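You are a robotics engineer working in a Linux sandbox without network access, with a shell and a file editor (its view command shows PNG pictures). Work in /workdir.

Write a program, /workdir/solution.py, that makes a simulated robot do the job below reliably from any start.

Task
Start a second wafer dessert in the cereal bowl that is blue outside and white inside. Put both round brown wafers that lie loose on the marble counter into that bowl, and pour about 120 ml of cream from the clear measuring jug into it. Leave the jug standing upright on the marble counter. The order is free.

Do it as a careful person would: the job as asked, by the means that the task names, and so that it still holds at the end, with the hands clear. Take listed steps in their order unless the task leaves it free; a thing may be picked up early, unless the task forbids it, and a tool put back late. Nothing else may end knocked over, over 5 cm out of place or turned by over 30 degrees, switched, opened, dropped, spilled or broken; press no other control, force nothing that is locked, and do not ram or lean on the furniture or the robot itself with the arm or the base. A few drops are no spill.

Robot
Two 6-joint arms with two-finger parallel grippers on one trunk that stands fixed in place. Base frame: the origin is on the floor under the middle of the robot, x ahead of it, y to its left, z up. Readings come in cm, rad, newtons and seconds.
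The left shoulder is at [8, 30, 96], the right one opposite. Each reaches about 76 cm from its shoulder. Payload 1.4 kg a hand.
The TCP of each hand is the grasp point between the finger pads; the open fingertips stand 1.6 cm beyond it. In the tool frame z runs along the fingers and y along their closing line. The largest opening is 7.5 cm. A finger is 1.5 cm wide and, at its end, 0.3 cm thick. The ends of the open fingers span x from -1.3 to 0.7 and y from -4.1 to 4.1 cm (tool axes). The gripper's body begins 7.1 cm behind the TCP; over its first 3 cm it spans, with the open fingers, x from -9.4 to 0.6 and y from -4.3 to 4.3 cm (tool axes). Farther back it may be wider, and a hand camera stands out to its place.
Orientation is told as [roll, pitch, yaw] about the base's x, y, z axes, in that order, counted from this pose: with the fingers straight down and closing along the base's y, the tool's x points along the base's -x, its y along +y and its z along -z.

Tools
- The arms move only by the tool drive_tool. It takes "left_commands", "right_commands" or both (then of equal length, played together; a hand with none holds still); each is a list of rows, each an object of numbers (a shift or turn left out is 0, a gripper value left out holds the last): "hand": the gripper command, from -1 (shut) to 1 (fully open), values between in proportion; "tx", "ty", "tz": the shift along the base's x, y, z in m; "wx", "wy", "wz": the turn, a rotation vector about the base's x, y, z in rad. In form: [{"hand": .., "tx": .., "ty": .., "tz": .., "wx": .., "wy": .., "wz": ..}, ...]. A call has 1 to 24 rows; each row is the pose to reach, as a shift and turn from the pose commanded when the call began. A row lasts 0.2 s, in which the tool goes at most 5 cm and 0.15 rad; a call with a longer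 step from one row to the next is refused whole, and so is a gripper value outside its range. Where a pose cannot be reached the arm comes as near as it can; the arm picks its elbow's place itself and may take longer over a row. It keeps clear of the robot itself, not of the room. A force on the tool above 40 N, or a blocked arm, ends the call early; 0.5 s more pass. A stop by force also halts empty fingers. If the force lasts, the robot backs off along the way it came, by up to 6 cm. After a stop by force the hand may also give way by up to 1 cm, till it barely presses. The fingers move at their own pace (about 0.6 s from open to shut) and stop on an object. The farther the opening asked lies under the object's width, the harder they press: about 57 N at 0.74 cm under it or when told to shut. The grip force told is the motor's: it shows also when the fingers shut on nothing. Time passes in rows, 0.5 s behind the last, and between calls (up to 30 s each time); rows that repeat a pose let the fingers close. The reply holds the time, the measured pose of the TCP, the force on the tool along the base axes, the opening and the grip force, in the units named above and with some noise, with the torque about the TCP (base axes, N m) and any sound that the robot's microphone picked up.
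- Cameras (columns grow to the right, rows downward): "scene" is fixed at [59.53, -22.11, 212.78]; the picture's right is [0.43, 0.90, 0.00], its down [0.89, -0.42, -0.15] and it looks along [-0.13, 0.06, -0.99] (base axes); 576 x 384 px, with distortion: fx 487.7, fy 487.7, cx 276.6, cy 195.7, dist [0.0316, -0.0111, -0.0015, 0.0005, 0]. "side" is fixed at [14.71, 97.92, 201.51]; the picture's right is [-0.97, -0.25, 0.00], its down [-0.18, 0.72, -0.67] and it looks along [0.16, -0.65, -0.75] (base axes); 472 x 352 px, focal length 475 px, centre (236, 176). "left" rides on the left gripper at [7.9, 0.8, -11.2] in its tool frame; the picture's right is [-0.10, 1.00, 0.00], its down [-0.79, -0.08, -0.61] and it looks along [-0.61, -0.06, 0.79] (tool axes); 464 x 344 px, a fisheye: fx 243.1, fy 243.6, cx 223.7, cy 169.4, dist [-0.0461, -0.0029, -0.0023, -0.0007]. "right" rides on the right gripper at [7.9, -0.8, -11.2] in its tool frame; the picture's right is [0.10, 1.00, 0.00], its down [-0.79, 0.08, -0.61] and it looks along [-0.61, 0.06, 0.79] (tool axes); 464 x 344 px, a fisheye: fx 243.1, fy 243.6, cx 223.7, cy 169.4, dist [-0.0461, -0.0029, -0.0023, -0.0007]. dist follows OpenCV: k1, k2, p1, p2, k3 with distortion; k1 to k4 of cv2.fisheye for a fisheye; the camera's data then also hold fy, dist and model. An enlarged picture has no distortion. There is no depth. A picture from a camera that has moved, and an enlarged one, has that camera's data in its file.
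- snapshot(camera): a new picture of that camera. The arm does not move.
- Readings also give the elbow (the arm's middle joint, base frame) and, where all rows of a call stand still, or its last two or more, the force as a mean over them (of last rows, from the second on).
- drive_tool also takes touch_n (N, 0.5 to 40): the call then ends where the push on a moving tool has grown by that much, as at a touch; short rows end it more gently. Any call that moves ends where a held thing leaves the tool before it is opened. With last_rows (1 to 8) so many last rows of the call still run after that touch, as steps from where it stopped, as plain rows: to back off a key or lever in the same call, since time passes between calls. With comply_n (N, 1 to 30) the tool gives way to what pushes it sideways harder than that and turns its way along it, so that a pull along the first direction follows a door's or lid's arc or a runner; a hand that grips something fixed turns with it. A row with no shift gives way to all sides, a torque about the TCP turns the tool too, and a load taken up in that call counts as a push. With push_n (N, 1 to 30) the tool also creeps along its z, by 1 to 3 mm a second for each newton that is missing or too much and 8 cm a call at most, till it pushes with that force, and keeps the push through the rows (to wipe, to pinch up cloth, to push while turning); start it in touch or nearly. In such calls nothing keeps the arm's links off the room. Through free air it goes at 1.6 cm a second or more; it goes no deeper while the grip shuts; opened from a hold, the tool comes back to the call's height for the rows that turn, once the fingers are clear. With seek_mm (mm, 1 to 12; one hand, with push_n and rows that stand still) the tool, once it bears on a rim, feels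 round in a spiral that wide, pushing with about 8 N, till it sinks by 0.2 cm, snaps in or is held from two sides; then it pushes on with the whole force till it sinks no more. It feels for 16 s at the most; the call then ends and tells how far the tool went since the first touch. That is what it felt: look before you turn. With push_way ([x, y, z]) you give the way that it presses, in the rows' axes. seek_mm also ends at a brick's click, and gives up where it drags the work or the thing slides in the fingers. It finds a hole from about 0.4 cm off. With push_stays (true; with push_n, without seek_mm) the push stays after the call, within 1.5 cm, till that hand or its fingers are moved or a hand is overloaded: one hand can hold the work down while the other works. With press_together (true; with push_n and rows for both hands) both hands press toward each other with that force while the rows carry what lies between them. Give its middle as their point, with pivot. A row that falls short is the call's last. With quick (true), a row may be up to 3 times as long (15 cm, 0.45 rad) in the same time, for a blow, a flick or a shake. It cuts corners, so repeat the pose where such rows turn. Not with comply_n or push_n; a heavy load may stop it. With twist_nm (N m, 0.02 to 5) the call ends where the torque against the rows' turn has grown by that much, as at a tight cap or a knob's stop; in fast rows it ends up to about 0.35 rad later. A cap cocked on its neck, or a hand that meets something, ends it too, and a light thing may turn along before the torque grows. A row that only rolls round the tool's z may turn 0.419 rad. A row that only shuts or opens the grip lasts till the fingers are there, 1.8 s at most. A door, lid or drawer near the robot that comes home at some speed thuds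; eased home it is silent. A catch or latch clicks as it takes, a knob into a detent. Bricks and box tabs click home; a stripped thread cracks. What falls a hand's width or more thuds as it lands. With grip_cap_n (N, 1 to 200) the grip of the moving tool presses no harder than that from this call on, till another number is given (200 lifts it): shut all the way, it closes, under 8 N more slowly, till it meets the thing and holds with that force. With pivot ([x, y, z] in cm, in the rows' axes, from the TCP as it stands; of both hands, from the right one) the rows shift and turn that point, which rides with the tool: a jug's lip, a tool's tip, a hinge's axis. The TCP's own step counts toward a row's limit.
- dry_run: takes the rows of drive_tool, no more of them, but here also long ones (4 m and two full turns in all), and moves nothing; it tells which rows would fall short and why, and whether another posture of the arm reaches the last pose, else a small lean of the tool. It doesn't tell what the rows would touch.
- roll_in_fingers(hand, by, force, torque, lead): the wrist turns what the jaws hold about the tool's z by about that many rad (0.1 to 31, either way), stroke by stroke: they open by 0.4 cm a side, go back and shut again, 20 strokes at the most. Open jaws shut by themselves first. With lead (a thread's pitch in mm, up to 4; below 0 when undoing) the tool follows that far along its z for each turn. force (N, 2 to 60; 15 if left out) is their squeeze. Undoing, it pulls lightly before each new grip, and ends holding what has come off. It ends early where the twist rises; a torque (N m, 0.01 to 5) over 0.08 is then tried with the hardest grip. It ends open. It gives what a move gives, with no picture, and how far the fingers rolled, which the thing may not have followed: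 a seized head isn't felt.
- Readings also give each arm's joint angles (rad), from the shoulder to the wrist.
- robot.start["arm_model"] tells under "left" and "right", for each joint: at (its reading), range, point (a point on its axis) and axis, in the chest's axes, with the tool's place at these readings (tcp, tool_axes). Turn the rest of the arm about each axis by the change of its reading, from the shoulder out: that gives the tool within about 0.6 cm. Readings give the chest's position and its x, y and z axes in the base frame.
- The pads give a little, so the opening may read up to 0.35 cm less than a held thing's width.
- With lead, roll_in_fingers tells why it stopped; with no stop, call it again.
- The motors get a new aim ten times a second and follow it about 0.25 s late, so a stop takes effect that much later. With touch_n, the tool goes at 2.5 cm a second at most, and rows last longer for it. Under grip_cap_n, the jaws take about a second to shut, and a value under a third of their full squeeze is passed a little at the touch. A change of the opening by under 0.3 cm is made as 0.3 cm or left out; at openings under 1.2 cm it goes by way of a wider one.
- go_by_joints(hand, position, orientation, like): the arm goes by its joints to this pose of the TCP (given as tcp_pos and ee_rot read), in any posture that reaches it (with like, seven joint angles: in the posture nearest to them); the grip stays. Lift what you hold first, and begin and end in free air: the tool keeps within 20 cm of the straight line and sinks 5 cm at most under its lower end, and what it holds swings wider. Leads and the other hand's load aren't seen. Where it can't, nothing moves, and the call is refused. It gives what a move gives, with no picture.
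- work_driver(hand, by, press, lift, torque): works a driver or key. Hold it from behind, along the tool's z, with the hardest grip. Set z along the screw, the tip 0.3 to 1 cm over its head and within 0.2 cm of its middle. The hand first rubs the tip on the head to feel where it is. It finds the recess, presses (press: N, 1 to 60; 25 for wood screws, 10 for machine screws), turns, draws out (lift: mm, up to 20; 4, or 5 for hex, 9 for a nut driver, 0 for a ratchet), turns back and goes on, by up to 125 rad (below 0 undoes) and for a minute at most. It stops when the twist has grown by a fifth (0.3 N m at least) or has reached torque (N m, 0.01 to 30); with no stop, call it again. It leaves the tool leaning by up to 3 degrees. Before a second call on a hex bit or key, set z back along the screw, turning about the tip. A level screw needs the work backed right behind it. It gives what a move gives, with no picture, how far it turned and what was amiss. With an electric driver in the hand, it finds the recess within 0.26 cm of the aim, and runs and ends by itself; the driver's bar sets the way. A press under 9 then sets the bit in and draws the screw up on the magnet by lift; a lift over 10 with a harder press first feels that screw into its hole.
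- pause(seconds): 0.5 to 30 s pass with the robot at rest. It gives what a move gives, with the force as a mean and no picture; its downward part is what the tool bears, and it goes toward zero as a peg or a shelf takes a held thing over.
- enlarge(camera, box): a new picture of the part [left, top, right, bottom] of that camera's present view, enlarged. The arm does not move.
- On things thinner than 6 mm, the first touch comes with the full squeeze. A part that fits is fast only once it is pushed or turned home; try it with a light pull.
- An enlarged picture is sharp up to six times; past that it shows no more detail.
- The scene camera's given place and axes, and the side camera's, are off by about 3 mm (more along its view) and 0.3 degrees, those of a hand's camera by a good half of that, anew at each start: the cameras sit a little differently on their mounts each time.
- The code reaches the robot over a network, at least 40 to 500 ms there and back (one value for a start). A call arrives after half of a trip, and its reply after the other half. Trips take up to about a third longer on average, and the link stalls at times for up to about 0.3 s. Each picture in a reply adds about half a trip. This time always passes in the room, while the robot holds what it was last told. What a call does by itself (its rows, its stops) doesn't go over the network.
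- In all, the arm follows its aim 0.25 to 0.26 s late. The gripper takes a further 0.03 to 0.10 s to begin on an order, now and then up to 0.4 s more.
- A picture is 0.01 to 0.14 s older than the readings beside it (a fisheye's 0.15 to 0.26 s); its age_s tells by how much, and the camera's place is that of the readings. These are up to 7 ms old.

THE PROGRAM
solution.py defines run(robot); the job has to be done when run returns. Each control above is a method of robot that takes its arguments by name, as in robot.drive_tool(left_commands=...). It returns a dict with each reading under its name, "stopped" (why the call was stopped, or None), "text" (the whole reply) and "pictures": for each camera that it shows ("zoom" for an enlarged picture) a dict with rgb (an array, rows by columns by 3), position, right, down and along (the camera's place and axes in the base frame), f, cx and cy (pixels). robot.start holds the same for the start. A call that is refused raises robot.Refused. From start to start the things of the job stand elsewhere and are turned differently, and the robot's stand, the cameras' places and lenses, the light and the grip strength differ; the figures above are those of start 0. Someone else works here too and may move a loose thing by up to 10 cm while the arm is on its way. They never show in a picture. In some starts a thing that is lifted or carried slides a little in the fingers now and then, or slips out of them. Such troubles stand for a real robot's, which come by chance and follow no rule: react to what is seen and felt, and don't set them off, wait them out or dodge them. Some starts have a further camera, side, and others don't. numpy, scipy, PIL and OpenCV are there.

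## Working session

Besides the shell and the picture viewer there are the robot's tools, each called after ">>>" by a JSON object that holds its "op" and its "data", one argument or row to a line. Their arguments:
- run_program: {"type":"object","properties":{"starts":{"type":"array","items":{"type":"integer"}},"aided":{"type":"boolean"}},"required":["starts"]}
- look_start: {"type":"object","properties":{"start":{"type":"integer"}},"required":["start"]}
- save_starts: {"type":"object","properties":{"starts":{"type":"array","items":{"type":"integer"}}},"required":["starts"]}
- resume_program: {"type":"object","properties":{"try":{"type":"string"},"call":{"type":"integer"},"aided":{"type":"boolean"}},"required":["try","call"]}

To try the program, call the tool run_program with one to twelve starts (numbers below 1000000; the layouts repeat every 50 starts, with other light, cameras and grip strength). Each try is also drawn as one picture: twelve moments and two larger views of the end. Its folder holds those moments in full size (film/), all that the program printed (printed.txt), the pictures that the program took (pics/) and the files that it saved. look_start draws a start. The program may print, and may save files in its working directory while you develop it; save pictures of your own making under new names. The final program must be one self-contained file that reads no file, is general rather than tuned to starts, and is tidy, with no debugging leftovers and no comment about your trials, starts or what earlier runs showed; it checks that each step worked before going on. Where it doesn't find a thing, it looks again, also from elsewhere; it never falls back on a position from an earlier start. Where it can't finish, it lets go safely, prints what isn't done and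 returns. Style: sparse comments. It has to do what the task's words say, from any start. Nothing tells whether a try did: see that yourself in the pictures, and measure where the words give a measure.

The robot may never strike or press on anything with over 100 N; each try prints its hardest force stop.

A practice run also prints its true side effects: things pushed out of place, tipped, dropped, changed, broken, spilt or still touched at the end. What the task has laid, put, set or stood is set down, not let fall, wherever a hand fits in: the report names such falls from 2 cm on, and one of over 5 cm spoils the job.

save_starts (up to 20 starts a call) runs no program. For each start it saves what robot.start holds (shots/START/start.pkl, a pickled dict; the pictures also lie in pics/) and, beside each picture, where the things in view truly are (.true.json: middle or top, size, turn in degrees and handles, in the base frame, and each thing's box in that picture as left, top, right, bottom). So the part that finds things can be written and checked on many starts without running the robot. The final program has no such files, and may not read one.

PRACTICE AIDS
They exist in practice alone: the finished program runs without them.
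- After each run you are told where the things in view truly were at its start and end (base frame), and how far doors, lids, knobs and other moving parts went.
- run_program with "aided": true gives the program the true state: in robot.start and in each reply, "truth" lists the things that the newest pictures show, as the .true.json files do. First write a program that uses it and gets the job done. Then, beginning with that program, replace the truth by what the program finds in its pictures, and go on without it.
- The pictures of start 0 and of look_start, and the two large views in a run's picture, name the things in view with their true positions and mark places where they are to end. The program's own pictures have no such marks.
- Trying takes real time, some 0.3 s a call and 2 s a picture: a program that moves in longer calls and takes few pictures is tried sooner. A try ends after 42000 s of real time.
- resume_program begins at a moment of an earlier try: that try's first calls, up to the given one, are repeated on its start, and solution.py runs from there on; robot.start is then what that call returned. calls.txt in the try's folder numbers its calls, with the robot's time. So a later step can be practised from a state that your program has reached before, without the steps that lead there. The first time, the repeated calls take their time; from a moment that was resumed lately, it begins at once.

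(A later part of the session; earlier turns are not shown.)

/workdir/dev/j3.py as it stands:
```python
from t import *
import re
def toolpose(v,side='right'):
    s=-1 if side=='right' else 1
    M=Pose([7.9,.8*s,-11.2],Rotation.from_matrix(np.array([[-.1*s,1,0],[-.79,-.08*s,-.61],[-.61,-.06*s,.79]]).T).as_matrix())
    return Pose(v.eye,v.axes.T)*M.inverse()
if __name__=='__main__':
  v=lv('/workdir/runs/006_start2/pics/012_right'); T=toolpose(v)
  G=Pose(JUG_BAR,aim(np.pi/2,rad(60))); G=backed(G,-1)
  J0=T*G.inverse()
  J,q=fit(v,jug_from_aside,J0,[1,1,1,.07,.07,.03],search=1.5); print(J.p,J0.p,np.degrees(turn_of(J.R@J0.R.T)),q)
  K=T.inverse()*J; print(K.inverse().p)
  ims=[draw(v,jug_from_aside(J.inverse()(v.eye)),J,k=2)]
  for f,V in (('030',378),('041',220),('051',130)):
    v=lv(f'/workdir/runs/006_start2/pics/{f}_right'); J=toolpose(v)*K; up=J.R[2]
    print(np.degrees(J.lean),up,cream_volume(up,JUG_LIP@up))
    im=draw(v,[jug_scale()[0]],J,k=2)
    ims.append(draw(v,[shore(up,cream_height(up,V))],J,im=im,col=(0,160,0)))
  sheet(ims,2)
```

```bash
cd /workdir; ls runs runs/013_start0 | head -60; cat runs/013_start0/printed.txt | cut -c1-260
```

```text
runs:
003_start0
004_start0
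005_start2
006_start2
007_start2
008_start2
009_start2
010_start2
011_start0
011_start6
012_start0
013_start0
013_start6

runs/013_start0:
calls.txt
film
film.png
pics
printed.txt
solution.py
#1 t2       TRUE vanilla wafer [53.30 18.30 90.40] yaw 111.00 tilt 0
#1 t2       TRUE vanilla wafer [45.10 -2.10 90.40] yaw -155.00 tilt 0
#1 t2       TRUE cereal bowl [58.00 2.90 93.40] yaw 103.00 tilt 0
#1 t2       TRUE measuring jug [47.50 -22.90 97.20] yaw 6.00 tilt 0
#6 t8 locate fit_bowl [58.82  3.09 90.  ] 0.33 1.00
#7 t8 locate fit_jug [ 46.68 -23.    90.  ] 5.63 0.96
#7 t8 wafers [[46. -2. 90.] [54.  18.5 90. ]]
#7 t8 plan [[7.19 left -20.00 25.00] [6.86 right 30.00 20.00]]
#9 t16 sight wafer_outline [45.8  -3.39 90.52] [-0.2  -1.39  0.52] [ 0.2  -3.05  0.  ] [1. 1.]
#12 t19 sight wafer_outline [45.51 -3.21 90.48] [-0.28  0.19 -0.04] [ 0.31 -0.37  0.  ] [1. 1.]
#15 t23 down [ 0.18 -0.22  0.17] [-0.5  -0.65 -0.2 ]
#16 t23 sight wafer_outline [45.26 -2.95 90.66] [-0.26  0.26 -0.  ] [ 0.1   0.81 -0.  ] [1. 1.]
#16 t23 miss -0.55 0.30
#20 t28 down [ 0.02 -0.18 -0.03] [-0.61 -0.23 -0.14]
#21 t28 sight wafer_outline [45.39 -2.92 90.63] [ 0.13  0.04 -0.  ] [ 0.02  0.08 -0.  ] [1. 1.]
#21 t28 miss 0.03 0.24
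#22 t31       TRUE vanilla wafer [44.90 -2.50 90.40] yaw -157.00 tilt 0
#22 t31 shut 2.59 6.4
#23 t33       TRUE vanilla wafer [43.80 -1.20 91.80] yaw -157.00 tilt 3
#23 t33 lifted 2.59 [-1.09  0.7   1.38]
#24 t33 release [ 1.39 -0.8   0.  ] [ 0.86 -0.5   2.98] 45.00
#25 t37       TRUE vanilla wafer [57.30 4.40 99.40] yaw -165.00 tilt 19
#26 t37       TRUE vanilla wafer [53.30 18.30 90.40] yaw 111.00 tilt 0
#26 t37 sight bowl_from_aside [59.18  2.31 91.13] [ 0.36 -0.77  1.13] [ 0.63 -4.21  0.  ] [1.   0.93 1.  ]
#27 t38       TRUE vanilla wafer [57.00 3.60 96.70] yaw -166.00 tilt 18
#28 t39       TRUE vanilla wafer [57.20 3.60 98.20] yaw -166.00 tilt 20
#29 t39       TRUE vanilla wafer [57.20 3.60 98.50] yaw -166.00 tilt 20
#29 t39 sight bowl_from_aside [59.13  2.11 91.83] [-0.05 -0.2   0.7 ] [-0.28 -0.58 -0.  ] [1.   0.93 1.  ]
#30 t42       TRUE vanilla wafer [59.60 2.20 95.40] yaw -165.00 tilt 22
#31 t43       TRUE vanilla wafer [53.30 18.30 90.40] yaw 111.00 tilt 0
#31 t43       TRUE vanilla wafer [60.00 1.90 93.90] yaw -166.00 tilt 21
#32 t44       TRUE vanilla wafer [60.00 2.00 92.70] yaw -165.00 tilt 21
#33 t45       TRUE vanilla wafer [59.90 2.00 92.00] yaw -165.00 tilt 20
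#33 t45 low [ 0.02 -0.01 -0.35] 2.59
#34 t46       TRUE vanilla wafer [59.60 2.20 91.20] yaw -168.00 tilt 0
#35 t48       TRUE vanilla wafer [53.30 18.30 90.40] yaw 111.00 tilt 0
#37 t54 wafers [[54.  18.5 90. ]]
#37 t54 plan [[6.01 left -10.00 20.00] [-inf right -90.00 10.00]]
#39 t60 sight wafer_outline [54.49 17.84 90.06] [ 0.49 -0.66  0.06] [ 1.52 -4.38  0.  ] [1. 1.]
#42 t63 sight wafer_outline [54.26 17.92 90.34] [-0.23  0.08  0.27] [ 0.06 -1.44 -0.  ] [1. 1.]
#44 t66 down [-0.07 -0.06  0.3 ] [-0.26 -0.66  0.02]
#45 t66 sight wafer_outline [53.65 18.12 90.65] [-0.62  0.2  -0.  ] [ 1.35  1.68 -0.  ] [0.87 0.69]
#45 t66 miss -0.52 0.14
#47 t69 down [ 0.08 -0.07 -0.06] [ 0.05 -0.62 -0.02]
#48 t69 sight wafer_outline [53.55 18.1  90.6 ] [-0.1  -0.03 -0.  ] [ 0.43  1.06 -0.  ] [0.83 0.69]
#48 t69 miss -0.15 -0.00
#49 t72 shut 2.52 8.0
#50 t74       TRUE vanilla wafer [52.00 18.60 91.50] yaw 111.00 tilt 3
#50 t74 lifted 2.52 [-1.1   0.11  1.04]
#51 t74 release [ 1.13 -1.13  0.  ] [ 0.7  -0.7   3.41] 45.00
#52 t78       TRUE vanilla wafer [57.80 4.90 97.60] yaw 74.00 tilt 21
#53 t78 sight bowl_from_aside [59.14  2.05 91.15] [ 0.32 -1.04  1.15] [ 0.22 -4.92  0.  ] [0.97 0.87 1.  ]
#54 t80       TRUE vanilla wafer [57.10 3.70 98.60] yaw 73.00 tilt 24
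#54 t80       TRUE vanilla wafer [59.60 2.20 91.20] yaw -168.00 tilt 0
#55 t80 sight bowl_from_aside [59.15  2.05 91.32] [ 0.01 -0.    0.17] [ 0.07 -0.08  0.  ] [1.   0.97 1.  ]
#56 t82       TRUE vanilla wafer [59.40 2.20 94.70] yaw 73.00 tilt 25
#57 t83       TRUE vanilla wafer [59.90 1.70 94.00] yaw 73.00 tilt 24
#58 t84       TRUE vanilla wafer [59.90 1.70 92.40] yaw 74.00 tilt 16
#58 t84 low [ 0.19 -0.12  0.05] 2.52
#59 t86       TRUE vanilla wafer [60.00 1.60 91.90] yaw 76.00 tilt 21
#59 t86       TRUE vanilla wafer [59.60 2.20 91.20] yaw -168.00 tilt 0
#62 t92 wafers []
#62 t92 pour plans [[6.21 left 60.00 175.63 0.00] [6.26 left 65.00 -144.37 0.00] [5.34 left 70.00 -134.37 0.00] [7.30 right 90.00 -34.37 0.00] [7.20 right 85.00 -34.37 0.00] [6.10 right 85.00 -44.37 0.00]]
#62 t92 strokes [[4.70 left [ 2.9   5.02 13.22] 60.00 -7.70] [10.90 right [ 1.5  -5.6  13.22] 51.00 -34.37] [-1.74 left [ 4.1   4.1  13.22] 60.00 20.18] [0.90 right [ 4.1   4.1  13.22] 60.00 107.45]]
#64 t98 sight jug_from_above [ 46.31 -23.8   90.27] [-0.38 -0.8   0.27] [-1.97 -0.81  0.  ] [0.88]
#69 t106       TRUE measuring jug [47.20 -23.00 97.30] yaw 11.00 tilt 1
#69 t106 rim 0.61 49.8
#70 t108       TRUE measuring jug [46.90 -23.50 97.40] yaw -14.00 tilt 2
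#70 t108 stroke [-0.07  0.13  0.37] [ 0.2  -0.19  1.15] [[ 0.11 -0.51  0.13] [-0.03 -0.   -0.02]]
#71 t110       TRUE measuring jug [47.20 -23.60 97.40] yaw -29.00 tilt 1
#71 t110 stroke [0.14 0.18 0.31] [ 0.45 -1.31 -0.  ] [[-0.02 -0.69 -0.18] [-0.04  0.02 -0.02]]
#77 t117 locate fit_jug [ 46.57 -22.99  90.  ] -28.93 0.96
#77 t117 wafers []
#77 t117 pour plans [[6.49 left 60.00 -158.93 0.00] [6.47 left 65.00 -148.93 0.00] [5.55 left 70.00 -138.93 0.00] [9.07 right 90.00 -28.93 0.00] [8.86 right 85.00 -28.93 0.00] [7.08 right 85.00 -28.93 0.00]]
#79 t123 sight jug_from_aside [ 46.15 -23.68  89.23] [-0.42 -0.69 -0.77] [-3.66 -1.17 -0.71] [1.   1.   1.   0.97 0.81 0.9 ]
#82 t126 sight jug_from_aside [ 46.09 -23.48  89.54] [-0.06  0.2   0.3 ] [ 0.1  -0.02  0.03] [1.   1.   1.   0.93 0.   0.85]
#84 t129       TRUE measuring jug [47.80 -23.30 97.20] yaw -19.00 tilt 0
#86 t132       TRUE measuring jug [47.70 -22.60 97.30] yaw -21.00 tilt 1
#86 t132 bar 0.99 57.2 offset [-0.66  0.04 -0.05]
#88 t132 held [9.28 0.4  8.52] [0.   0.5  0.07 0.6  0.62 0.55] volume 314.85 0.58
#89 t133 lift [-0.15 -0.03  0.15] [-0.27  0.72 -0.08] 0.97 [[0.11 0.26 0.11] [-0.02  0.    0.01]]
#90 t134       TRUE measuring jug [47.50 -22.40 97.50] yaw -24.00 tilt 3
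#90 t134 lift [-0.29 -0.1   0.5 ] [-1.64  1.44  0.09] 0.95 [[0.4  0.36 1.61] [ 0.01 -0.02  0.01]]
#91 t136       TRUE measuring jug [48.40 -22.40 98.40] yaw -25.00 tilt 5
#91 t136 lift [ 0.39 -0.4   1.82] [-2.27 -0.35  0.13] 0.94 [[0.01 0.76 2.29] [ 0.05 -0.02  0.01]]
#92 t137       TRUE measuring jug [48.60 -21.80 98.50] yaw -29.00 tilt 4
#92 t137 lift [ 0.44 -0.28  2.04] [-1.01  0.29 -0.69] 0.95 [[-0.43  1.04  2.75] [ 0.07 -0.02  0.02]]
#93 t138       TRUE measuring jug [48.20 -21.60 98.70] yaw -28.00 tilt 4
#93 t138 lift [ 0.02 -0.02  2.11] [-0.24  0.41 -0.3 ] 0.94 [[-0.45  1.06  3.14] [ 0.07 -0.03  0.03]]
#93 t138 onset 56.41 62.32
#94 t140       TRUE measuring jug [51.80 -20.40 98.90] yaw -44.00 tilt 2
#94 t140 way [-0.52  0.19 -0.2 ] 0.94 [[0.07 0.87 3.34] [ 0.04 -0.06  0.02]]
#95 t144       TRUE measuring jug [55.70 -18.60 97.70] yaw -64.00 tilt 5
#95 t144 way [-0.75 -0.03 -0.8 ] 0.94 [[0.83 0.9  4.14] [ 0.04 -0.1   0.01]]
#96 t146       TRUE measuring jug [59.10 -15.60 97.90] yaw -84.00 tilt 6
#96 t146 way [-0.23  0.15 -0.2 ] 0.94 [[1.06 0.76 4.34] [ 0.05 -0.12 -0.  ]]
#97 t148       TRUE measuring jug [59.50 -15.30 97.90] yaw -87.00 tilt 7
#97 t148 way [-0.26 -0.03 -0.19] 0.94 [[1.32 0.78 4.53] [ 0.06 -0.13 -0.  ]]
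#98 t150       TRUE measuring jug [59.60 -14.30 99.40] yaw -87.00 tilt 15
#98 t150 way [-0.2   0.05  0.18] 0.94 [[1.52 0.74 4.35] [ 0.05 -0.13 -0.01]]
#99 t152       TRUE measuring jug [60.30 -12.80 100.10] yaw -86.00 tilt 27
#99 t152 way [0.36 0.24 0.08] 0.94 [[1.16 0.5  4.27] [ 0.05 -0.13 -0.01]]
#100 t153       TRUE measuring jug [60.20 -11.50 101.20] yaw -85.00 tilt 40
#100 t153 way [0.23 0.19 0.19] 0.94 [[0.92 0.31 4.08] [ 0.06 -0.13 -0.02]]
#101 t155       TRUE measuring jug [60.80 -11.50 101.40] yaw -85.00 tilt 52
#101 t155 way [0.43 0.2  0.19] 0.94 [[0.49 0.11 3.89] [ 0.05 -0.12 -0.02]]
#102 t156       TRUE measuring jug [60.50 -11.70 101.50] yaw -84.00 tilt 54
#102 t156 way [0.18 0.   0.16] 0.94 [[0.31 0.1  3.73] [ 0.05 -0.11 -0.02]]
#104 t156 tilt 48.41 48.08 [ 0.21 -2.95 11.49] K [9.28 0.4  8.52] [-1.57 1.56 0.89]
#107 t158 tilt 49.91 49.35 [ 0.08 -2.98 11.3 ] K [9.28 0.4  8.52] [-1.57 1.56 0.89]
#108 t159       TRUE measuring jug [60.50 -11.50 101.70] yaw -84.00 tilt 56
#110 t159 tilt 51.41 50.68 [ 0.18 -2.82 11.19] K [9.28 0.4  8.52] [-1.57 1.56 0.89]
#111 t161       TRUE measuring jug [60.70 -11.40 101.90] yaw -84.00 tilt 58
#113 t161 tilt 52.91 52.16 [ 0.34 -2.74 11.09] K [9.28 0.4  8.52] [-1.57 1.56 0.89]
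#114 t163       TRUE measuring jug [60.80 -11.50 102.20] yaw -84.00 tilt 59
#116 t163 tilt 54.41 53.81 [ 0.35 -2.89 11.06] K [9.28 0.4  8.52] [-1.57 1.56 0.89]
#117 t164       TRUE measuring jug [60.90 -11.30 102.20] yaw -84.00 tilt 61
#119 t164 tilt 55.91 55.44 [ 0.35 -2.83 10.79] K [9.28 0.4  8.52] [-1.57 1.56 0.89]
#122 t166       TRUE vanilla wafer [59.90 1.50 91.90] yaw 75.00 tilt 26
#122 t166       TRUE vanilla wafer [59.50 2.50 91.20] yaw -169.00 tilt 0
#122 t166 tilt 57.41 56.84 [ 0.61 -2.76 10.62] K [9.28 0.4  8.52] [-1.57 1.56 0.89]
#123 t168       TRUE vanilla wafer [59.70 1.60 91.80] yaw 69.00 tilt 21
#123 t168       TRUE measuring jug [61.20 -11.20 102.80] yaw -85.00 tilt 64
#124 t168       TRUE vanilla wafer [59.70 1.70 91.90] yaw 68.00 tilt 19
#125 t168 tilt 58.91 58.25 [ 0.71 -2.81 10.75] K [9.28 0.4  8.52] [-1.57 1.56 0.89]
#126 t169       TRUE vanilla wafer [56.90 3.30 91.90] yaw 65.00 tilt 2
#126 t169       TRUE vanilla wafer [59.70 4.70 91.90] yaw -170.00 tilt 2
#127 t169       TRUE vanilla wafer [56.60 3.70 92.00] yaw 67.00 tilt 3
#127 t169       TRUE vanilla wafer [59.70 5.00 92.00] yaw -173.00 tilt 0
#128 t169       TRUE vanilla wafer [56.20 4.30 92.10] yaw 69.00 tilt 2
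#128 t169 tilt 60.41 59.80 [ 0.79 -2.72 10.58] K [9.28 0.4  8.52] [-1.57 1.56 0.89]
#129 t171       TRUE vanilla wafer [56.00 5.30 92.30] yaw 84.00 tilt 1
#129 t171       TRUE vanilla wafer [60.10 5.20 92.30] yaw -168.00 tilt 1
#129 t171       TRUE measuring jug [61.40 -10.90 103.30] yaw -86.00 tilt 66
#131 t171 tilt 61.91 60.86 [ 0.9  -2.69 10.68] K [9.28 0.4  8.52] [-1.57 1.56 0.89]
#132 t172       TRUE vanilla wafer [55.90 5.70 92.60] yaw 83.00 tilt 1
#132 t172       TRUE vanilla wafer [60.50 5.20 92.60] yaw -166.00 tilt 0
#132 t172       TRUE measuring jug [61.60 -10.90 103.60] yaw -87.00 tilt 68
#134 t172 tilt 63.41 62.31 [ 1.06 -2.74 10.74] K [9.28 0.4  8.52] [-1.57 1.56 0.89]
#135 t174       TRUE vanilla wafer [55.90 6.00 92.80] yaw 84.00 tilt 1
#135 t174       TRUE measuring jug [61.80 -10.70 104.30] yaw -89.00 tilt 69
#136 t174       TRUE vanilla wafer [60.70 5.50 92.80] yaw -170.00 tilt 1
#137 t174 tilt 64.91 63.62 [ 1.36 -2.63 11.12] K [9.28 0.4  8.52] [-1.57 1.56 0.89]
#138 t176       TRUE vanilla wafer [61.20 5.10 93.00] yaw -161.00 tilt 0
#138 t176       TRUE measuring jug [61.80 -10.60 104.40] yaw -90.00 tilt 71
#139 t176       TRUE vanilla wafer [55.90 6.30 93.10] yaw 86.00 tilt 0
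#140 t176 tilt 66.41 65.04 [ 1.31 -2.66 10.96] K [9.28 0.4  8.52] [-1.57 1.56 0.89]
#141 t178       TRUE vanilla wafer [61.80 4.10 93.20] yaw -142.00 tilt 0
#141 t178       TRUE measuring jug [60.70 -11.40 101.80] yaw -87.00 tilt 58
#142 t180       TRUE measuring jug [59.70 -11.90 100.30] yaw -84.00 tilt 42
#143 t182       TRUE measuring jug [59.10 -13.10 99.20] yaw -85.00 tilt 25
#144 t184       TRUE measuring jug [59.60 -14.90 98.00] yaw -88.00 tilt 8
#145 t186       TRUE measuring jug [60.00 -14.90 98.50] yaw -88.00 tilt 5
#146 t188       TRUE measuring jug [57.90 -17.30 98.70] yaw -72.00 tilt 3
#147 t192       TRUE measuring jug [54.50 -19.80 100.10] yaw -52.00 tilt 5
#148 t195       TRUE measuring jug [49.50 -21.40 99.50] yaw -32.00 tilt 5
#149 t196       TRUE measuring jug [48.30 -21.50 99.40] yaw -28.00 tilt 4
#150 t197       TRUE measuring jug [48.20 -21.50 98.10] yaw -28.00 tilt 3
#151 t198       TRUE measuring jug [48.20 -21.50 97.60] yaw -28.00 tilt 3
#152 t200       TRUE measuring jug [48.20 -21.40 97.40] yaw -28.00 tilt 1
#152 t200 down [0.05 0.25 0.2 ] [ 0.47  0.04 -0.01]
#154 t200 poured 165.93 0.43 [0.03 0.3  0.14 0.5  0.62 0.55]
```

```bash
cd /workdir; cat dev/g1.py dev/g2.py dev/g3.py dev/t.py dev/sheet.py; cat runs/013_start6/printed.txt | cut -c1-220
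```

```text
from t import *
from j3 import toolpose
import re,time
def pics(run):
    fs=sorted(f for f in glob.glob(f'/workdir/runs/{run}/pics/*.png') if '/000_' not in f)
    cs=[int(l.split()[0]) for l in open(f'/workdir/runs/{run}/calls.txt') if 'enlarge' in l or 'snapshot' in l]
    return dict(zip(cs,fs))
if __name__=='__main__':
  run,side=sys.argv[1:3]
  P=pics(run); txt=open(f'/workdir/runs/{run}/printed.txt').read()
  ims=[];K=None; off=np.eye(3); V=float(sys.argv[3])
  for m in re.finditer(r'#(\d+) t\d+ tilt (\S+) (\S+) .* K \[(.*)\] \[(.*)\]',txt):
    n=int(m[1]); v=lv(P[n-1]); T=toolpose(v,side)
    K0=Pose(np.array(m[4].split(),float),turn(np.array(m[5].split(),float))).inverse()
    t0=time.time()
    J,sh=fit(v,jug_in_hand,T*K0,[1,1,1,.05,.05,.05],1.2)
    K1=T.inverse()*J
    if K is None: K=K1
    up0=off@J.R[2]
    up0=up0 if ims else gauge(v,J,up0,V,.5,.12)[0]; up,V,q=gauge(v,J,up0,V,.5,.03); h=cream_height(up,V)
    off=turn(np.cross(J.R[2],up))
    tr=re.findall(r'TRUE measuring jug .* tilt (\d+)',txt[:m.start()])[-1]
    wz=re.findall(r'TRUE vanilla wafer \[\S+ \S+ (\S+)\]',txt[:m.start()])[-1]
    print(n,m[3],K1.inverse().p,np.degrees(turn_of(K1.R.T@K.R)),np.array(sh),'tilt %.1f (true %s) side %.1f V %.0f q %.2f head %.2f'%(np.degrees(np.arccos(up[2])),tr,np.degrees(up[1]),V,q,h-JUG_LIP@up),wz,round(time.time()-t0,2))
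    im=draw(v,jug_in_hand(J.inverse()(v.eye)),J,k=2,col=(255,0,0)); ims.append(draw(v,[shore(up,h)[0]],J,im=im,col=(0,160,0)))
  sheet([ims[i] for i in (0,4,6,8,10,-1)],3,620)
from t import *
from g1 import pics
import re
def level_scores(v,bowl,levels):
    a=np.linspace(0,2*np.pi,120,endpoint=False)
    r=radius(BOWL_INSIDE,levels)
    px=v.project(bowl(ring(r,levels,a[:,None])))
    n=unit(v.project(bowl(ring(r+.05,levels,a[:,None])))-px)
    e=Edge(None,None,None,'light','fall',.05)
    return e.response(v,px,n,1.2)
if __name__=='__main__':
  ims=[]
  for run in sys.argv[1:]:
    P=pics(run); txt=open(f'/workdir/runs/{run}/printed.txt').read()
    b=np.array(re.findall(r'fit_bowl \[(.*?)\]',txt)[-1].split(),float)
    ns=[int(m[1]) for m in re.finditer(r'#(\d+) t\d+ tilt ',txt)][5:]+[max(P)]
    L=np.arange(.9,4.5,.02)
    for n in ns:
        v=lv(P[n]); bowl,sh=refine(v,bowl_from_above,Pose(b),STANDING,Pose(b))
        R=level_scores(v,bowl,L); s=ndimage.gaussian_filter1d(R.mean(0),1.5); z=L[s.argmax()]
        wz=re.findall(r'TRUE vanilla wafer \[\S+ \S+ (\S+)\]',txt[:txt.find(f'#{n+1} ')])[-2:]
        print(run,n,bowl.p,np.array(sh),'z %.2f V %.0f q %.2f'%(z,content(BOWL_INSIDE,z),s.max()),wz)
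        if n in ns[-7::2]:
          ims+=[draw(v,[ring(radius(BOWL_INSIDE,z),z,AROUND)],bowl,k=1)[:,40:540]]
          ims+=[cv2.resize(cv2.cvtColor((R*255).astype('u1'),cv2.COLOR_GRAY2BGR),(500,384))]
  sheet(ims,4,460)
from t import *
from g1 import pics
from j3 import toolpose
import re
for run,side,ns in (('013_start0','right',(79,82)),('013_start6','left',(88,91))):
    P=pics(run)
    for n,back in zip(ns,(8.5,5.5)):
        v=lv(P[n]); T=toolpose(v,side)
        G=backed(Pose(JUG_BAR+[0,0,.6],aim(np.pi/2,rad(62 if side=='right' else 70))),-1+back).moved(UP*1.5*(back>8))
        J,sh=fit(v,jug_from_aside,T*G.inverse(),[2,2,2,.07,.07,.07],2)
        print(run,n,(J.inverse()*T).p,np.array(sh),np.array(standing_volume(v,J)))
    txt=open(f'/workdir/runs/{run}/printed.txt').read()
    b=np.array(re.findall(r'fit_bowl \[(.*?)\]',txt)[-1].split(),float)
    for n in [6]+[int(m[1]) for m in re.finditer(r'#(\d+) t\d+ tilt ',txt)][3:]+[max(P)]:
        v=lv(P[n]); bowl,sh=fit_bowl(v,b); print(n,round(sh,2),np.array(bowl_level(v,bowl)),len(brown_in_bowl(v,bowl))*.04/6.35)
import sys,json,glob,pickle; sys.path.insert(0,'/workdir/dev')
for f in sorted(glob.glob('/workdir/src/[a-c]_*.py')): exec(compile(open(f).read(),f,'exec'))
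np.set_printoptions(precision=2,suppress=True,linewidth=160)
def lv(f):
    import vis; return View(vis.load(f[:-4] if f.endswith('.png') else f))
def draw(view,edges,pose,k=2,im=None,col=(0,0,255)):
    if im is None: im=cv2.resize(view.rgb[:,:,::-1].astype('u1'),None,fx=k,fy=k,interpolation=cv2.INTER_CUBIC)
    for e in edges:
        for u in view.project(pose(e.points if isinstance(e,Edge) else e)):
            if np.abs(u).max()<5000: cv2.circle(im,tuple(((u+.5)*k-.5).round().astype(int).tolist()),1,col,-1)
    return im
def sheet(ims,cols,w=None,out='/workdir/dev/m1.png'):
    if w: ims=[cv2.resize(i,None,fx=w/i.shape[1],fy=w/i.shape[1],interpolation=cv2.INTER_AREA) for i in ims]
    W=max(i.shape[1] for i in ims);H=max(i.shape[0] for i in ims); c=np.zeros((H*-(-len(ims)//cols),W*cols,3),'u1')
    for k,i in enumerate(ims): c[k//cols*H:k//cols*H+i.shape[0],k%cols*W:k%cols*W+i.shape[1]]=i
    cv2.imwrite(out,c)
import sys,cv2,glob,numpy as np
# usage: sheet.py cols cellw files...
cols=int(sys.argv[1]); cw=int(sys.argv[2]); fs=sys.argv[3:]
ims=[]
for f in fs:
    i=cv2.imread(f); k=cw/i.shape[1]
    i=cv2.resize(i,None,fx=k,fy=k,interpolation=cv2.INTER_CUBIC if k>1 else cv2.INTER_AREA)
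    cv2.putText(i,f.split('/')[-1][:-4],(3,14),0,0.5,(0,0,255),1); ims.append(i)
ch=max(i.shape[0] for i in ims); rows=-(-len(ims)//cols)
c=np.zeros((ch*rows,cw*cols,3),np.uint8)
for k,i in enumerate(ims): c[k//cols*ch:k//cols*ch+i.shape[0],k%cols*cw:k%cols*cw+min(cw,i.shape[1])]=i[:,:cw]
cv2.imwrite('/workdir/dev/m1.png',c)
#1 t2       TRUE vanilla wafer [55.40 25.60 90.40] yaw -29.00 tilt 0
#1 t2       TRUE vanilla wafer [50.70 4.80 90.40] yaw -114.00 tilt 0
#1 t2       TRUE cereal bowl [69.30 9.80 93.40] yaw 87.00 tilt 0
#1 t2       TRUE measuring jug [59.60 -9.80 97.20] yaw 77.00 tilt 0
#6 t9 locate fit_bowl [69.43  9.88 90.  ] 2.18 1.00
#7 t9 locate fit_jug [ 59.41 -11.19  90.  ] 76.84 0.97
#7 t9 wafers [[50.5  5.  90. ] [55.5 26.  90. ]]
#7 t9 plan [[4.46 left -50.00 25.00] [-inf right 20.00 35.00]]
#9 t17 sight wafer_outline [50.51  4.84 89.93] [ 0.01 -0.16 -0.07] [-1.07  2.55 -0.  ] [1. 1.]
#11 t19 sight wafer_outline [50.49  4.77 90.05] [-0.01 -0.07  0.12] [-0.73 -0.7   0.  ] [1. 1.]
#15 t24 down [-0.04 -0.28  0.08] [-0.25 -0.39 -0.11]
#16 t24 sight wafer_outline [50.49  4.84 90.14] [ 0.    0.07 -0.  ] [ 0.41 -0.24 -0.  ] [1. 1.]
#16 t24 miss -0.23 0.25
#17 t27       TRUE vanilla wafer [50.40 4.60 90.40] yaw -114.00 tilt 0
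#17 t27 shut 2.63 5.5
#18 t29       TRUE vanilla wafer [49.60 5.00 93.00] yaw -114.00 tilt 1
#18 t29 lifted 2.63 [-0.69  0.39  2.64]
#19 t29 release [ 1.55 -0.41  0.  ] [ 0.71 -0.19  3.06] 55.00
#20 t33       TRUE vanilla wafer [67.10 10.10 100.10] yaw -75.00 tilt 30
#21 t33       TRUE vanilla wafer [55.40 25.60 90.40] yaw -29.00 tilt 0
#21 t33 sight bowl_from_aside [69.09 10.17 89.82] [-0.34  0.28 -0.18] [1.13 0.33 0.  ] [0.9 1.  1. ]
#22 t35       TRUE vanilla wafer [67.20 10.50 98.70] yaw -75.00 tilt 29
#23 t35 sight bowl_from_aside [69.01 10.01 89.82] [-0.08 -0.16  0.01] [-0.04  0.01  0.  ] [0.87 0.97 0.95]
#24 t37       TRUE vanilla wafer [69.70 9.60 92.70] yaw -74.00 tilt 28
#25 t38       TRUE vanilla wafer [70.40 9.40 93.50] yaw -75.00 tilt 29
#26 t40       TRUE vanilla wafer [70.50 9.40 91.20] yaw -71.00 tilt 1
#27 t41       TRUE vanilla wafer [55.40 25.60 90.40] yaw -29.00 tilt 0
#27 t41 low [ 0.22 -0.07 -0.49] 2.63
#31 t50 wafers [[55.5 26.  90. ]]
#31 t50 plan [[3.42 left 0.00 20.00] [-inf right -90.00 10.00]]
#33 t57 sight wafer_outline [54.97 25.49 90.15] [-0.53 -0.51  0.15] [ 3.2   2.34 -0.  ] [1. 1.]
#36 t60 sight wafer_outline [54.99 25.41 90.18] [ 0.02 -0.08  0.03] [ 0.28 -0.2  -0.  ] [1. 1.]
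#38 t63 down [ 0.04 -0.01 -0.16] [ 0.07 -0.05  0.28]
#39 t63 sight wafer_outline [55.16 25.39 90.02] [ 0.17 -0.03  0.  ] [-0.27 -1.27 -0.  ] [1. 1.]
#39 t63 miss 0.09 -0.01
#40 t67       TRUE vanilla wafer [55.50 25.20 90.40] yaw -27.00 tilt 0
#40 t67 shut 2.66 6.2
#41 t68       TRUE vanilla wafer [54.50 25.40 92.10] yaw -27.00 tilt 2
#41 t68 lifted 2.66 [-0.83 -0.07  1.53]
#42 t68 release [ 1.55 -0.41  0.  ] [ 0.71 -0.19  3.26] 55.00
#43 t73       TRUE vanilla wafer [67.70 10.20 100.80] yaw -47.00 tilt 38
#43 t73       TRUE vanilla wafer [70.30 9.50 91.20] yaw -71.00 tilt 0
#44 t73 sight bowl_from_aside [68.83 10.2  89.83] [-0.6   0.31 -0.17] [ 1.15  0.31 -0.  ] [0.93 1.   1.  ]
#45 t74       TRUE vanilla wafer [67.10 10.50 98.20] yaw -47.00 tilt 35
#48 t76 sight bowl_from_aside [68.76  9.9  90.01] [-0.07 -0.3   0.18] [-0.17 -0.19 -0.  ] [0.83 0.93 0.87]
#49 t79       TRUE vanilla wafer [70.00 9.50 95.50] yaw -47.00 tilt 37
#50 t80       TRUE vanilla wafer [70.40 9.40 94.30] yaw -47.00 tilt 37
#51 t81       TRUE vanilla wafer [70.40 9.40 92.40] yaw -44.00 tilt 25
#51 t81       TRUE vanilla wafer [70.30 9.50 91.20] yaw -71.00 tilt 0
#51 t81 low [ 0.16  0.03 -0.  ] 2.66
#52 t83       TRUE vanilla wafer [72.40 8.40 91.80] yaw 178.00 tilt 142
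#55 t90 wafers []
#55 t90 pour plans [[5.65 left 60.00 -163.16 0.00] [6.56 left 60.00 176.84 0.00] [5.58 left 65.00 176.84 0.00] [-inf right 20.00 -43.16 0.00] [-inf right 20.00 -43.16 0.00] [-inf right 20.00 -33.16 0.00]]
#55 t90 strokes [[-inf left [ 4.1   4.1  13.22] 15.00 91.12] [5.50 right [ 4.1   4.1  13.22] 60.00 119.70] [-inf left [ 4.1   4.1  13.22] 15.00 62.39] [2.23 right [ 0.    5.8  13.22] 60.00 -9.83]]
#57 t98 sight jug_from_above [ 59.47 -11.15  91.18] [0.05 0.03 1.18] [ 2.94 -0.22 -0.  ] [0.64]
#63 t107       TRUE measuring jug [59.90 -10.10 97.30] yaw 77.00 tilt 0
#63 t107 rim 0.74 23.6
#64 t109       TRUE measuring jug [59.10 -10.90 97.40] yaw 102.00 tilt 2
#64 t109 stroke [ 0.13 -0.64 -0.12] [-1.21 -0.04 -2.09] [[0.16 0.5  1.46] [0.02 0.   0.03]]
#65 t111       TRUE measuring jug [58.90 -10.70 97.60] yaw 118.00 tilt 3
#65 t111 stroke [ 0.24 -0.29 -0.23] [-1.42 -0.05 -0.38] [[-0.08  0.79  1.69] [0.04 0.01 0.04]]
#67 t114       TRUE measuring jug [58.60 -10.50 97.20] yaw 118.00 tilt 0
#71 t120 locate fit_jug [ 59.36 -11.8   90.  ] 117.62 0.97
#71 t120 wafers []
#71 t120 pour plans [[5.93 left 60.00 -162.38 0.00] [6.84 left 60.00 177.62 0.00] [5.86 left 65.00 177.62 0.00] [-inf right 20.00 -132.38 0.00] [-inf right 20.00 -132.38 0.00] [-inf right 20.00 -122.38 0.00]]
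#71 t120 strokes [[-inf left [ 4.1   4.1  13.22] 15.00 132.62] [10.48 right [-2.9   5.02 13.22] 51.00 177.62] [-inf left [ 4.1   4.1  13.22] 15.00 103.33] [1.29 right [ 4.1   4.1  13.22] 60.00 31.90]]
#73 t128 sight jug_from_above [ 59.08 -10.55  91.84] [-0.28  1.25  1.84] [ 1.2 -2.4 -0. ] [0.43]
#74 t130       TRUE measuring jug [59.40 -10.30 97.20] yaw 119.00 tilt 0
#78 t136       TRUE measuring jug [58.30 -9.90 97.30] yaw 130.00 tilt 0
#78 t136 rim 0.55 26.9
#79 t138       TRUE measuring jug [57.60 -10.50 97.20] yaw 160.00 tilt 0
#79 t138 stroke [0.2  0.2  0.23] [ 0.69 -0.33 -0.45] [[-0.56 -0.57  0.83] [-0.03  0.04  0.01]]
#80 t141       TRUE measuring jug [55.70 -11.60 97.30] yaw -168.00 tilt 0
#80 t141 stroke [-0.99  0.3  -0.04] [-0.52  1.4   1.11] [[ 0.43 -0.87  0.87] [-0.02  0.02 -0.01]]
#86 t149 locate fit_jug [ 57.25 -11.37  90.  ] -167.53 0.96
#86 t149 wafers []
#86 t149 pour plans [[7.98 left 60.00 -167.53 0.00] [8.76 left 60.00 -167.53 0.00] [7.78 left 65.00 -167.53 0.00] [-inf right 20.00 -127.53 0.00] [-inf right 20.00 -127.53 0.00] [-inf right 20.00 -117.53 0.00]]
#88 t157 sight jug_from_aside [ 57.12 -11.17  89.79] [-0.13  0.2  -0.21] [ 1.33  0.58 -1.36] [1.   1.   1.   0.37 0.5  0.8 ]
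#91 t160 sight jug_from_aside [ 57.19 -11.13  89.84] [0.07 0.04 0.05] [ 0.18 -0.38 -1.02] [1.   1.   1.   1.   0.69 0.6 ]
#94 t164       TRUE measuring jug [55.70 -11.90 97.20] yaw -165.00 tilt 0
#95 t166 bar 0.96 53.0 offset [-0.04  0.03 -0.21]
#97 t166 held [9.22 0.35 7.86] [0.75 0.75 0.75 0.93 0.44 0.45] volume 384.45 0.25
#98 t168       TRUE measuring jug [55.80 -11.90 97.50] yaw -165.00 tilt 2
#98 t168 lift [-0.1   0.07  0.23] [0.44 0.57 0.15] 0.96 [[ 0.09 -0.4   2.43] [-0.01  0.   -0.  ]]
#99 t169       TRUE measuring jug [55.50 -11.80 97.70] yaw -164.00 tilt 4
#99 t169 lift [-0.23  0.13  0.72] [1.44 2.28 0.44] 0.96 [[ 0.32 -0.53  3.71] [-0.03 -0.04 -0.01]]
#100 t171 lift [-0.27  0.2   0.88] [1.62 2.79 0.48] 0.96 [[ 0.59 -0.73  5.33] [-0.06 -0.09 -0.02]]
#101 t172 lift [-0.21  0.22  1.01] [1.51 2.72 0.46] 0.96 [[ 0.8  -0.95  6.82] [-0.09 -0.13 -0.03]]
#102 t173 lift [-0.35  0.1   1.11] [1.2  2.84 0.1 ] 0.96 [[ 1.15 -1.05  8.21] [-0.11 -0.18 -0.03]]
#102 t173 onset 53.41 58.77
#103 t176       TRUE measuring jug [57.40 -10.20 98.40] yaw -150.00 tilt 3
#103 t176 way [ 0.02 -0.17 -0.95] 0.96 [[ 1.13 -0.88  9.16] [-0.11 -0.19 -0.01]]
#104 t180       TRUE measuring jug [59.40 -7.40 100.70] yaw -130.00 tilt 3
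#104 t180 way [-0.1  -0.13  1.12] 0.96 [[ 1.22 -0.75  8.04] [-0.09 -0.16  0.01]]
#105 t182       TRUE measuring jug [60.70 -6.10 100.10] yaw -120.00 tilt 3
#105 t182 way [ 0.09 -0.31  0.58] 0.96 [[ 1.13 -0.43  7.46] [-0.07 -0.14  0.01]]
#106 t184       TRUE measuring jug [60.70 -5.50 99.20] yaw -119.00 tilt 11
#106 t184 way [ 0.05 -0.28 -1.37] 0.96 [[ 1.09 -0.16  8.83] [-0.09 -0.15  0.  ]]
#107 t186       TRUE measuring jug [61.60 -4.20 100.30] yaw -118.00 tilt 23
#107 t186 way [ 0.3  -0.18 -0.94] 0.96 [[0.79 0.02 9.77] [-0.09 -0.17 -0.  ]]
#108 t188       TRUE measuring jug [62.80 -2.70 103.20] yaw -119.00 tilt 35
#108 t188 way [ 0.47 -0.04  0.65] 0.96 [[0.32 0.06 9.12] [-0.08 -0.17 -0.  ]]
#109 t190       TRUE measuring jug [62.50 -2.80 102.80] yaw -118.00 tilt 45
#109 t190 way [ 0.26 -0.17  0.31] 0.96 [[0.06 0.23 8.81] [-0.08 -0.16 -0.01]]
#110 t191       TRUE measuring jug [62.40 -2.60 102.40] yaw -118.00 tilt 48
#110 t191 way [ 0.18  0.05 -0.02] 0.96 [[-0.13  0.18  8.83] [-0.08 -0.17 -0.01]]
#112 t191 tilt 45.41 45.74 [-1.29 -2.61 11.58] K [9.22 0.35 7.86] [-1.41 1.52 0.98]
#115 t193 tilt 46.91 47.04 [-1.32 -2.57 11.23] K [9.22 0.35 7.86] [-1.41 1.52 0.98]
#116 t195       TRUE measuring jug [62.40 -2.60 102.50] yaw -118.00 tilt 51
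#118 t195 tilt 48.41 48.53 [-1.33 -2.57 11.05] K [9.22 0.35 7.86] [-1.41 1.52 0.98]
#121 t197 tilt 49.91 50.16 [-1.36 -2.54 10.95] K [9.22 0.35 7.86] [-1.41 1.52 0.98]
#122 t199       TRUE measuring jug [62.50 -2.40 103.00] yaw -119.00 tilt 54
#124 t199 tilt 51.41 51.55 [-1.26 -2.57 10.93] K [9.22 0.35 7.86] [-1.41 1.52 0.98]
#127 t201 tilt 52.91 53.20 [-1.4  -2.46 10.66] K [9.22 0.35 7.86] [-1.41 1.52 0.98]
#128 t203       TRUE measuring jug [62.60 -2.30 103.40] yaw -118.00 tilt 57
#130 t203 tilt 54.41 54.57 [-1.32 -2.56 10.76] K [9.22 0.35 7.86] [-1.41 1.52 0.98]
#131 t205       TRUE measuring jug [62.60 -2.40 104.00] yaw -120.00 tilt 58
#133 t205 tilt 55.91 56.01 [-1.27 -2.75 11.07] K [9.22 0.35 7.86] [-1.41 1.52 0.98]
#134 t207       TRUE measuring jug [62.70 -2.30 104.50] yaw -120.00 tilt 60
#136 t207 tilt 57.41 57.58 [-1.23 -2.65 11.2 ] K [9.22 0.35 7.86] [-1.41 1.52 0.98]
#137 t209       TRUE measuring jug [62.80 -2.30 104.90] yaw -121.00 tilt 61
#139 t209       TRUE vanilla wafer [72.30 8.30 91.80] yaw 177.00 tilt 156
#139 t209 tilt 58.91 59.20 [-1.11 -2.76 11.39] K [9.22 0.35 7.86] [-1.41 1.52 0.98]
#140 t211       TRUE vanilla wafer [72.00 8.70 91.90] yaw 179.00 tilt 177
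#140 t211       TRUE measuring jug [63.00 -2.20 105.30] yaw -122.00 tilt 62
#141 t211       TRUE vanilla wafer [72.30 8.90 92.20] yaw -178.00 tilt 137
#141 t211       TRUE vanilla wafer [70.20 9.60 91.20] yaw -71.00 tilt 0
#142 t211       TRUE vanilla wafer [71.00 9.30 91.90] yaw -174.00 tilt 157
#142 t211       TRUE vanilla wafer [69.40 9.80 92.20] yaw -70.00 tilt 33
#142 t211 tilt 60.41 60.43 [-0.96 -2.78 11.53] K [9.22 0.35 7.86] [-1.41 1.52 0.98]
#143 t213       TRUE vanilla wafer [72.40 9.40 92.20] yaw -179.00 tilt 178
#143 t213       TRUE vanilla wafer [67.30 10.50 92.40] yaw -60.00 tilt 1
#143 t213       TRUE measuring jug [63.00 -2.50 105.80] yaw -125.00 tilt 64
#144 t213       TRUE vanilla wafer [72.30 9.70 92.30] yaw -179.00 tilt 179
#145 t213       TRUE vanilla wafer [67.50 10.50 92.50] yaw -60.00 tilt 3
#145 t213 tilt 61.91 62.16 [-0.82 -2.97 11.77] K [9.22 0.35 7.86] [-1.41 1.52 0.98]
#146 t215       TRUE vanilla wafer [72.60 10.00 92.50] yaw -179.00 tilt 179
#146 t215       TRUE vanilla wafer [67.50 10.80 92.70] yaw -59.00 tilt 1
#146 t215       TRUE measuring jug [63.10 -2.50 106.20] yaw -126.00 tilt 65
#148 t215       TRUE vanilla wafer [73.00 9.90 92.60] yaw -179.00 tilt 179
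#148 t215 tilt 63.41 63.58 [-0.63 -3.04 11.83] K [9.22 0.35 7.86] [-1.41 1.52 0.98]
#149 t218       TRUE vanilla wafer [67.40 11.40 93.00] yaw -59.00 tilt 0
#149 t218       TRUE measuring jug [62.50 -2.20 101.90] yaw -119.00 tilt 53
#150 t220       TRUE measuring jug [61.90 -2.80 100.90] yaw -119.00 tilt 36
#151 t222       TRUE measuring jug [61.20 -4.40 102.10] yaw -120.00 tilt 20
#152 t224       TRUE measuring jug [60.30 -5.40 99.80] yaw -120.00 tilt 6
#153 t225       TRUE measuring jug [60.60 -5.80 97.90] yaw -120.00 tilt 5
#154 t228       TRUE measuring jug [58.70 -8.70 97.70] yaw -136.00 tilt 6
#155 t231       TRUE measuring jug [56.30 -10.80 98.10] yaw -155.00 tilt 6
#156 t233       TRUE measuring jug [55.50 -12.30 99.80] yaw -166.00 tilt 4
#157 t235       TRUE measuring jug [55.50 -12.20 98.40] yaw -166.00 tilt 4
#158 t237       TRUE measuring jug [55.90 -12.50 97.50] yaw -166.00 tilt 3
#159 t239 down [ 0.14 -0.38  0.93] [-0.98 -1.05 -0.23]
#161 t239 poured 56.46 0.21 [0.62 0.75 0.75 0.83 0.81 0.65]
#162 t243       TRUE measuring jug [55.80 -12.80 97.20] yaw -159.00 tilt 0
```

```bash
cd /workdir; ls runs/013_start0/pics | grep png | tr '\n' ' '; echo; ls runs/010_start2/pics | grep png | tr '\n' ' '; echo; ls runs/012_start0/pics | grep png | tr '\n' ' '; echo; cat dev/j3.py | head -30; cat dev/p3.py
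```

```text
000_left.png 000_right.png 000_scene.png 000_side.png 006_scene.png 007_zoom.png 008_zoom.png 011_zoom.png 014_zoom.png 019_zoom.png 025_zoom.png 029_zoom.png 031_zoom.png 035_zoom.png 045_scene.png 048_zoom.png 051_zoom.png 055_zoom.png 058_zoom.png 062_zoom.png 065_zoom.png 067_zoom.png 076_scene.png 079_zoom.png 083_right.png 093_scene.png 094_zoom.png 096_zoom.png 100_zoom.png 106_right.png 107_zoom.png 124_zoom.png 125_zoom.png 128_zoom.png 129_zoom.png 131_zoom.png 132_zoom.png 134_zoom.png 135_zoom.png 137_zoom.png 138_zoom.png 140_zoom.png 141_zoom.png 144_zoom.png 145_zoom.png 147_zoom.png 148_zoom.png 150_zoom.png 151_zoom.png 153_zoom.png 154_zoom.png 156_zoom.png 157_zoom.png 159_zoom.png 160_zoom.png 163_zoom.png 164_zoom.png 179_right.png 180_zoom.png 185_zoom.png 

000_left.png 000_right.png 000_scene.png 000_side.png 006_scene.png 007_zoom.png 008_zoom.png 011_zoom.png 015_zoom.png 020_zoom.png 025_zoom.png 029_zoom.png 031_zoom.png 035_zoom.png 045_scene.png 048_zoom.png 052_zoom.png 058_zoom.png 064_zoom.png 068_zoom.png 070_zoom.png 074_zoom.png 084_scene.png 087_zoom.png 090_right.png 100_scene.png 101_zoom.png 103_zoom.png 
from t import *
import re
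def toolpose(v,side='right'):
    s=-1 if side=='right' else 1
    M=Pose([7.9,.8*s,-11.2],Rotation.from_matrix(np.array([[-.1*s,1,0],[-.79,-.08*s,-.61],[-.61,-.06*s,.79]]).T).as_matrix())
    return Pose(v.eye,v.axes.T)*M.inverse()
if __name__=='__main__':
  v=lv('/workdir/runs/006_start2/pics/012_right'); T=toolpose(v)
  G=Pose(JUG_BAR,aim(np.pi/2,rad(60))); G=backed(G,-1)
  J0=T*G.inverse()
  J,q=fit(v,jug_from_aside,J0,[1,1,1,.07,.07,.03],search=1.5); print(J.p,J0.p,np.degrees(turn_of(J.R@J0.R.T)),q)
  K=T.inverse()*J; print(K.inverse().p)
  ims=[draw(v,jug_from_aside(J.inverse()(v.eye)),J,k=2)]
  for f,V in (('030',378),('041',220),('051',130)):
    v=lv(f'/workdir/runs/006_start2/pics/{f}_right'); J=toolpose(v)*K; up=J.R[2]
    print(np.degrees(J.lean),up,cream_volume(up,JUG_LIP@up))
    im=draw(v,[jug_scale()[0]],J,k=2)
    ims.append(draw(v,[shore(up,cream_height(up,V))],J,im=im,col=(0,160,0)))
  sheet(ims,2)
from p1 import *
exec(open('/workdir/src/d_job.py').read())
def note(*a): pass
class R0:
    def __init__(s,n): s.start=pickle.load(open(f'/workdir/shots/{n}/start.pkl','rb'))
if __name__=='__main__':
  for s in map(int,sys.argv[1:]) if sys.argv[1:] else range(40):
    j=Job(R0(s)); j.bowl,j.jug,ws=layout(s); t0=time.time(); o=f'{s} y{np.degrees(j.jug.yaw):.0f}: '
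    try:
        for w in ws:
            arm,az,p=j.plan_wafer(w); m,spot,h=j.plan_release(arm,p); j.placed.append(spot)
            o+=f'{arm.side[0]} az{np.degrees(az):.0f} p{np.degrees(p):.0f}->{np.degrees(np.arccos(-h.R[2,2])):.0f} h{h(FINGERTIP)[2]-.75:.1f}; '
        for _ in range(4):
            arm,hand,az,st=j.plan_pour()
            if max(st.off(j.jug))<.01: o+=f'POUR {arm.side[0]} p{np.degrees(np.arccos(-hand.R[2,2])):.0f} b{np.degrees(az):.0f}'; break
            a,h,js=j.plan_stroke(st); o+=f'[{a.side[0]} p{np.degrees(np.arccos(-h.R[2,2])):.0f} {np.degrees(js[-1].yaw):.0f}/{np.degrees(st.yaw):.0f} dy{js[-1].p[1]-j.jug.p[1]:.0f}] '; j.jug=js[-1]
    except Trouble as e: o+=str(e)
    print(o,f'{time.time()-t0:.0f}s')ls: cannot access 'runs/010_start2/pics': No such file or directory
```

```bash
cd /workdir; python3 dev/sheet.py 3 560 runs/006_start2/pics/030_right.png runs/006_start2/pics/041_right.png runs/013_start0/pics/144_zoom.png runs/013_start0/pics/145_zoom.png runs/013_start6/pics/$(ls runs/013_start6/pics | grep png | tail -8 | head -1) runs/013_start6/pics/$(ls runs/013_start6/pics | grep png | tail -7 | head -1)
```

```text
(no output)
```

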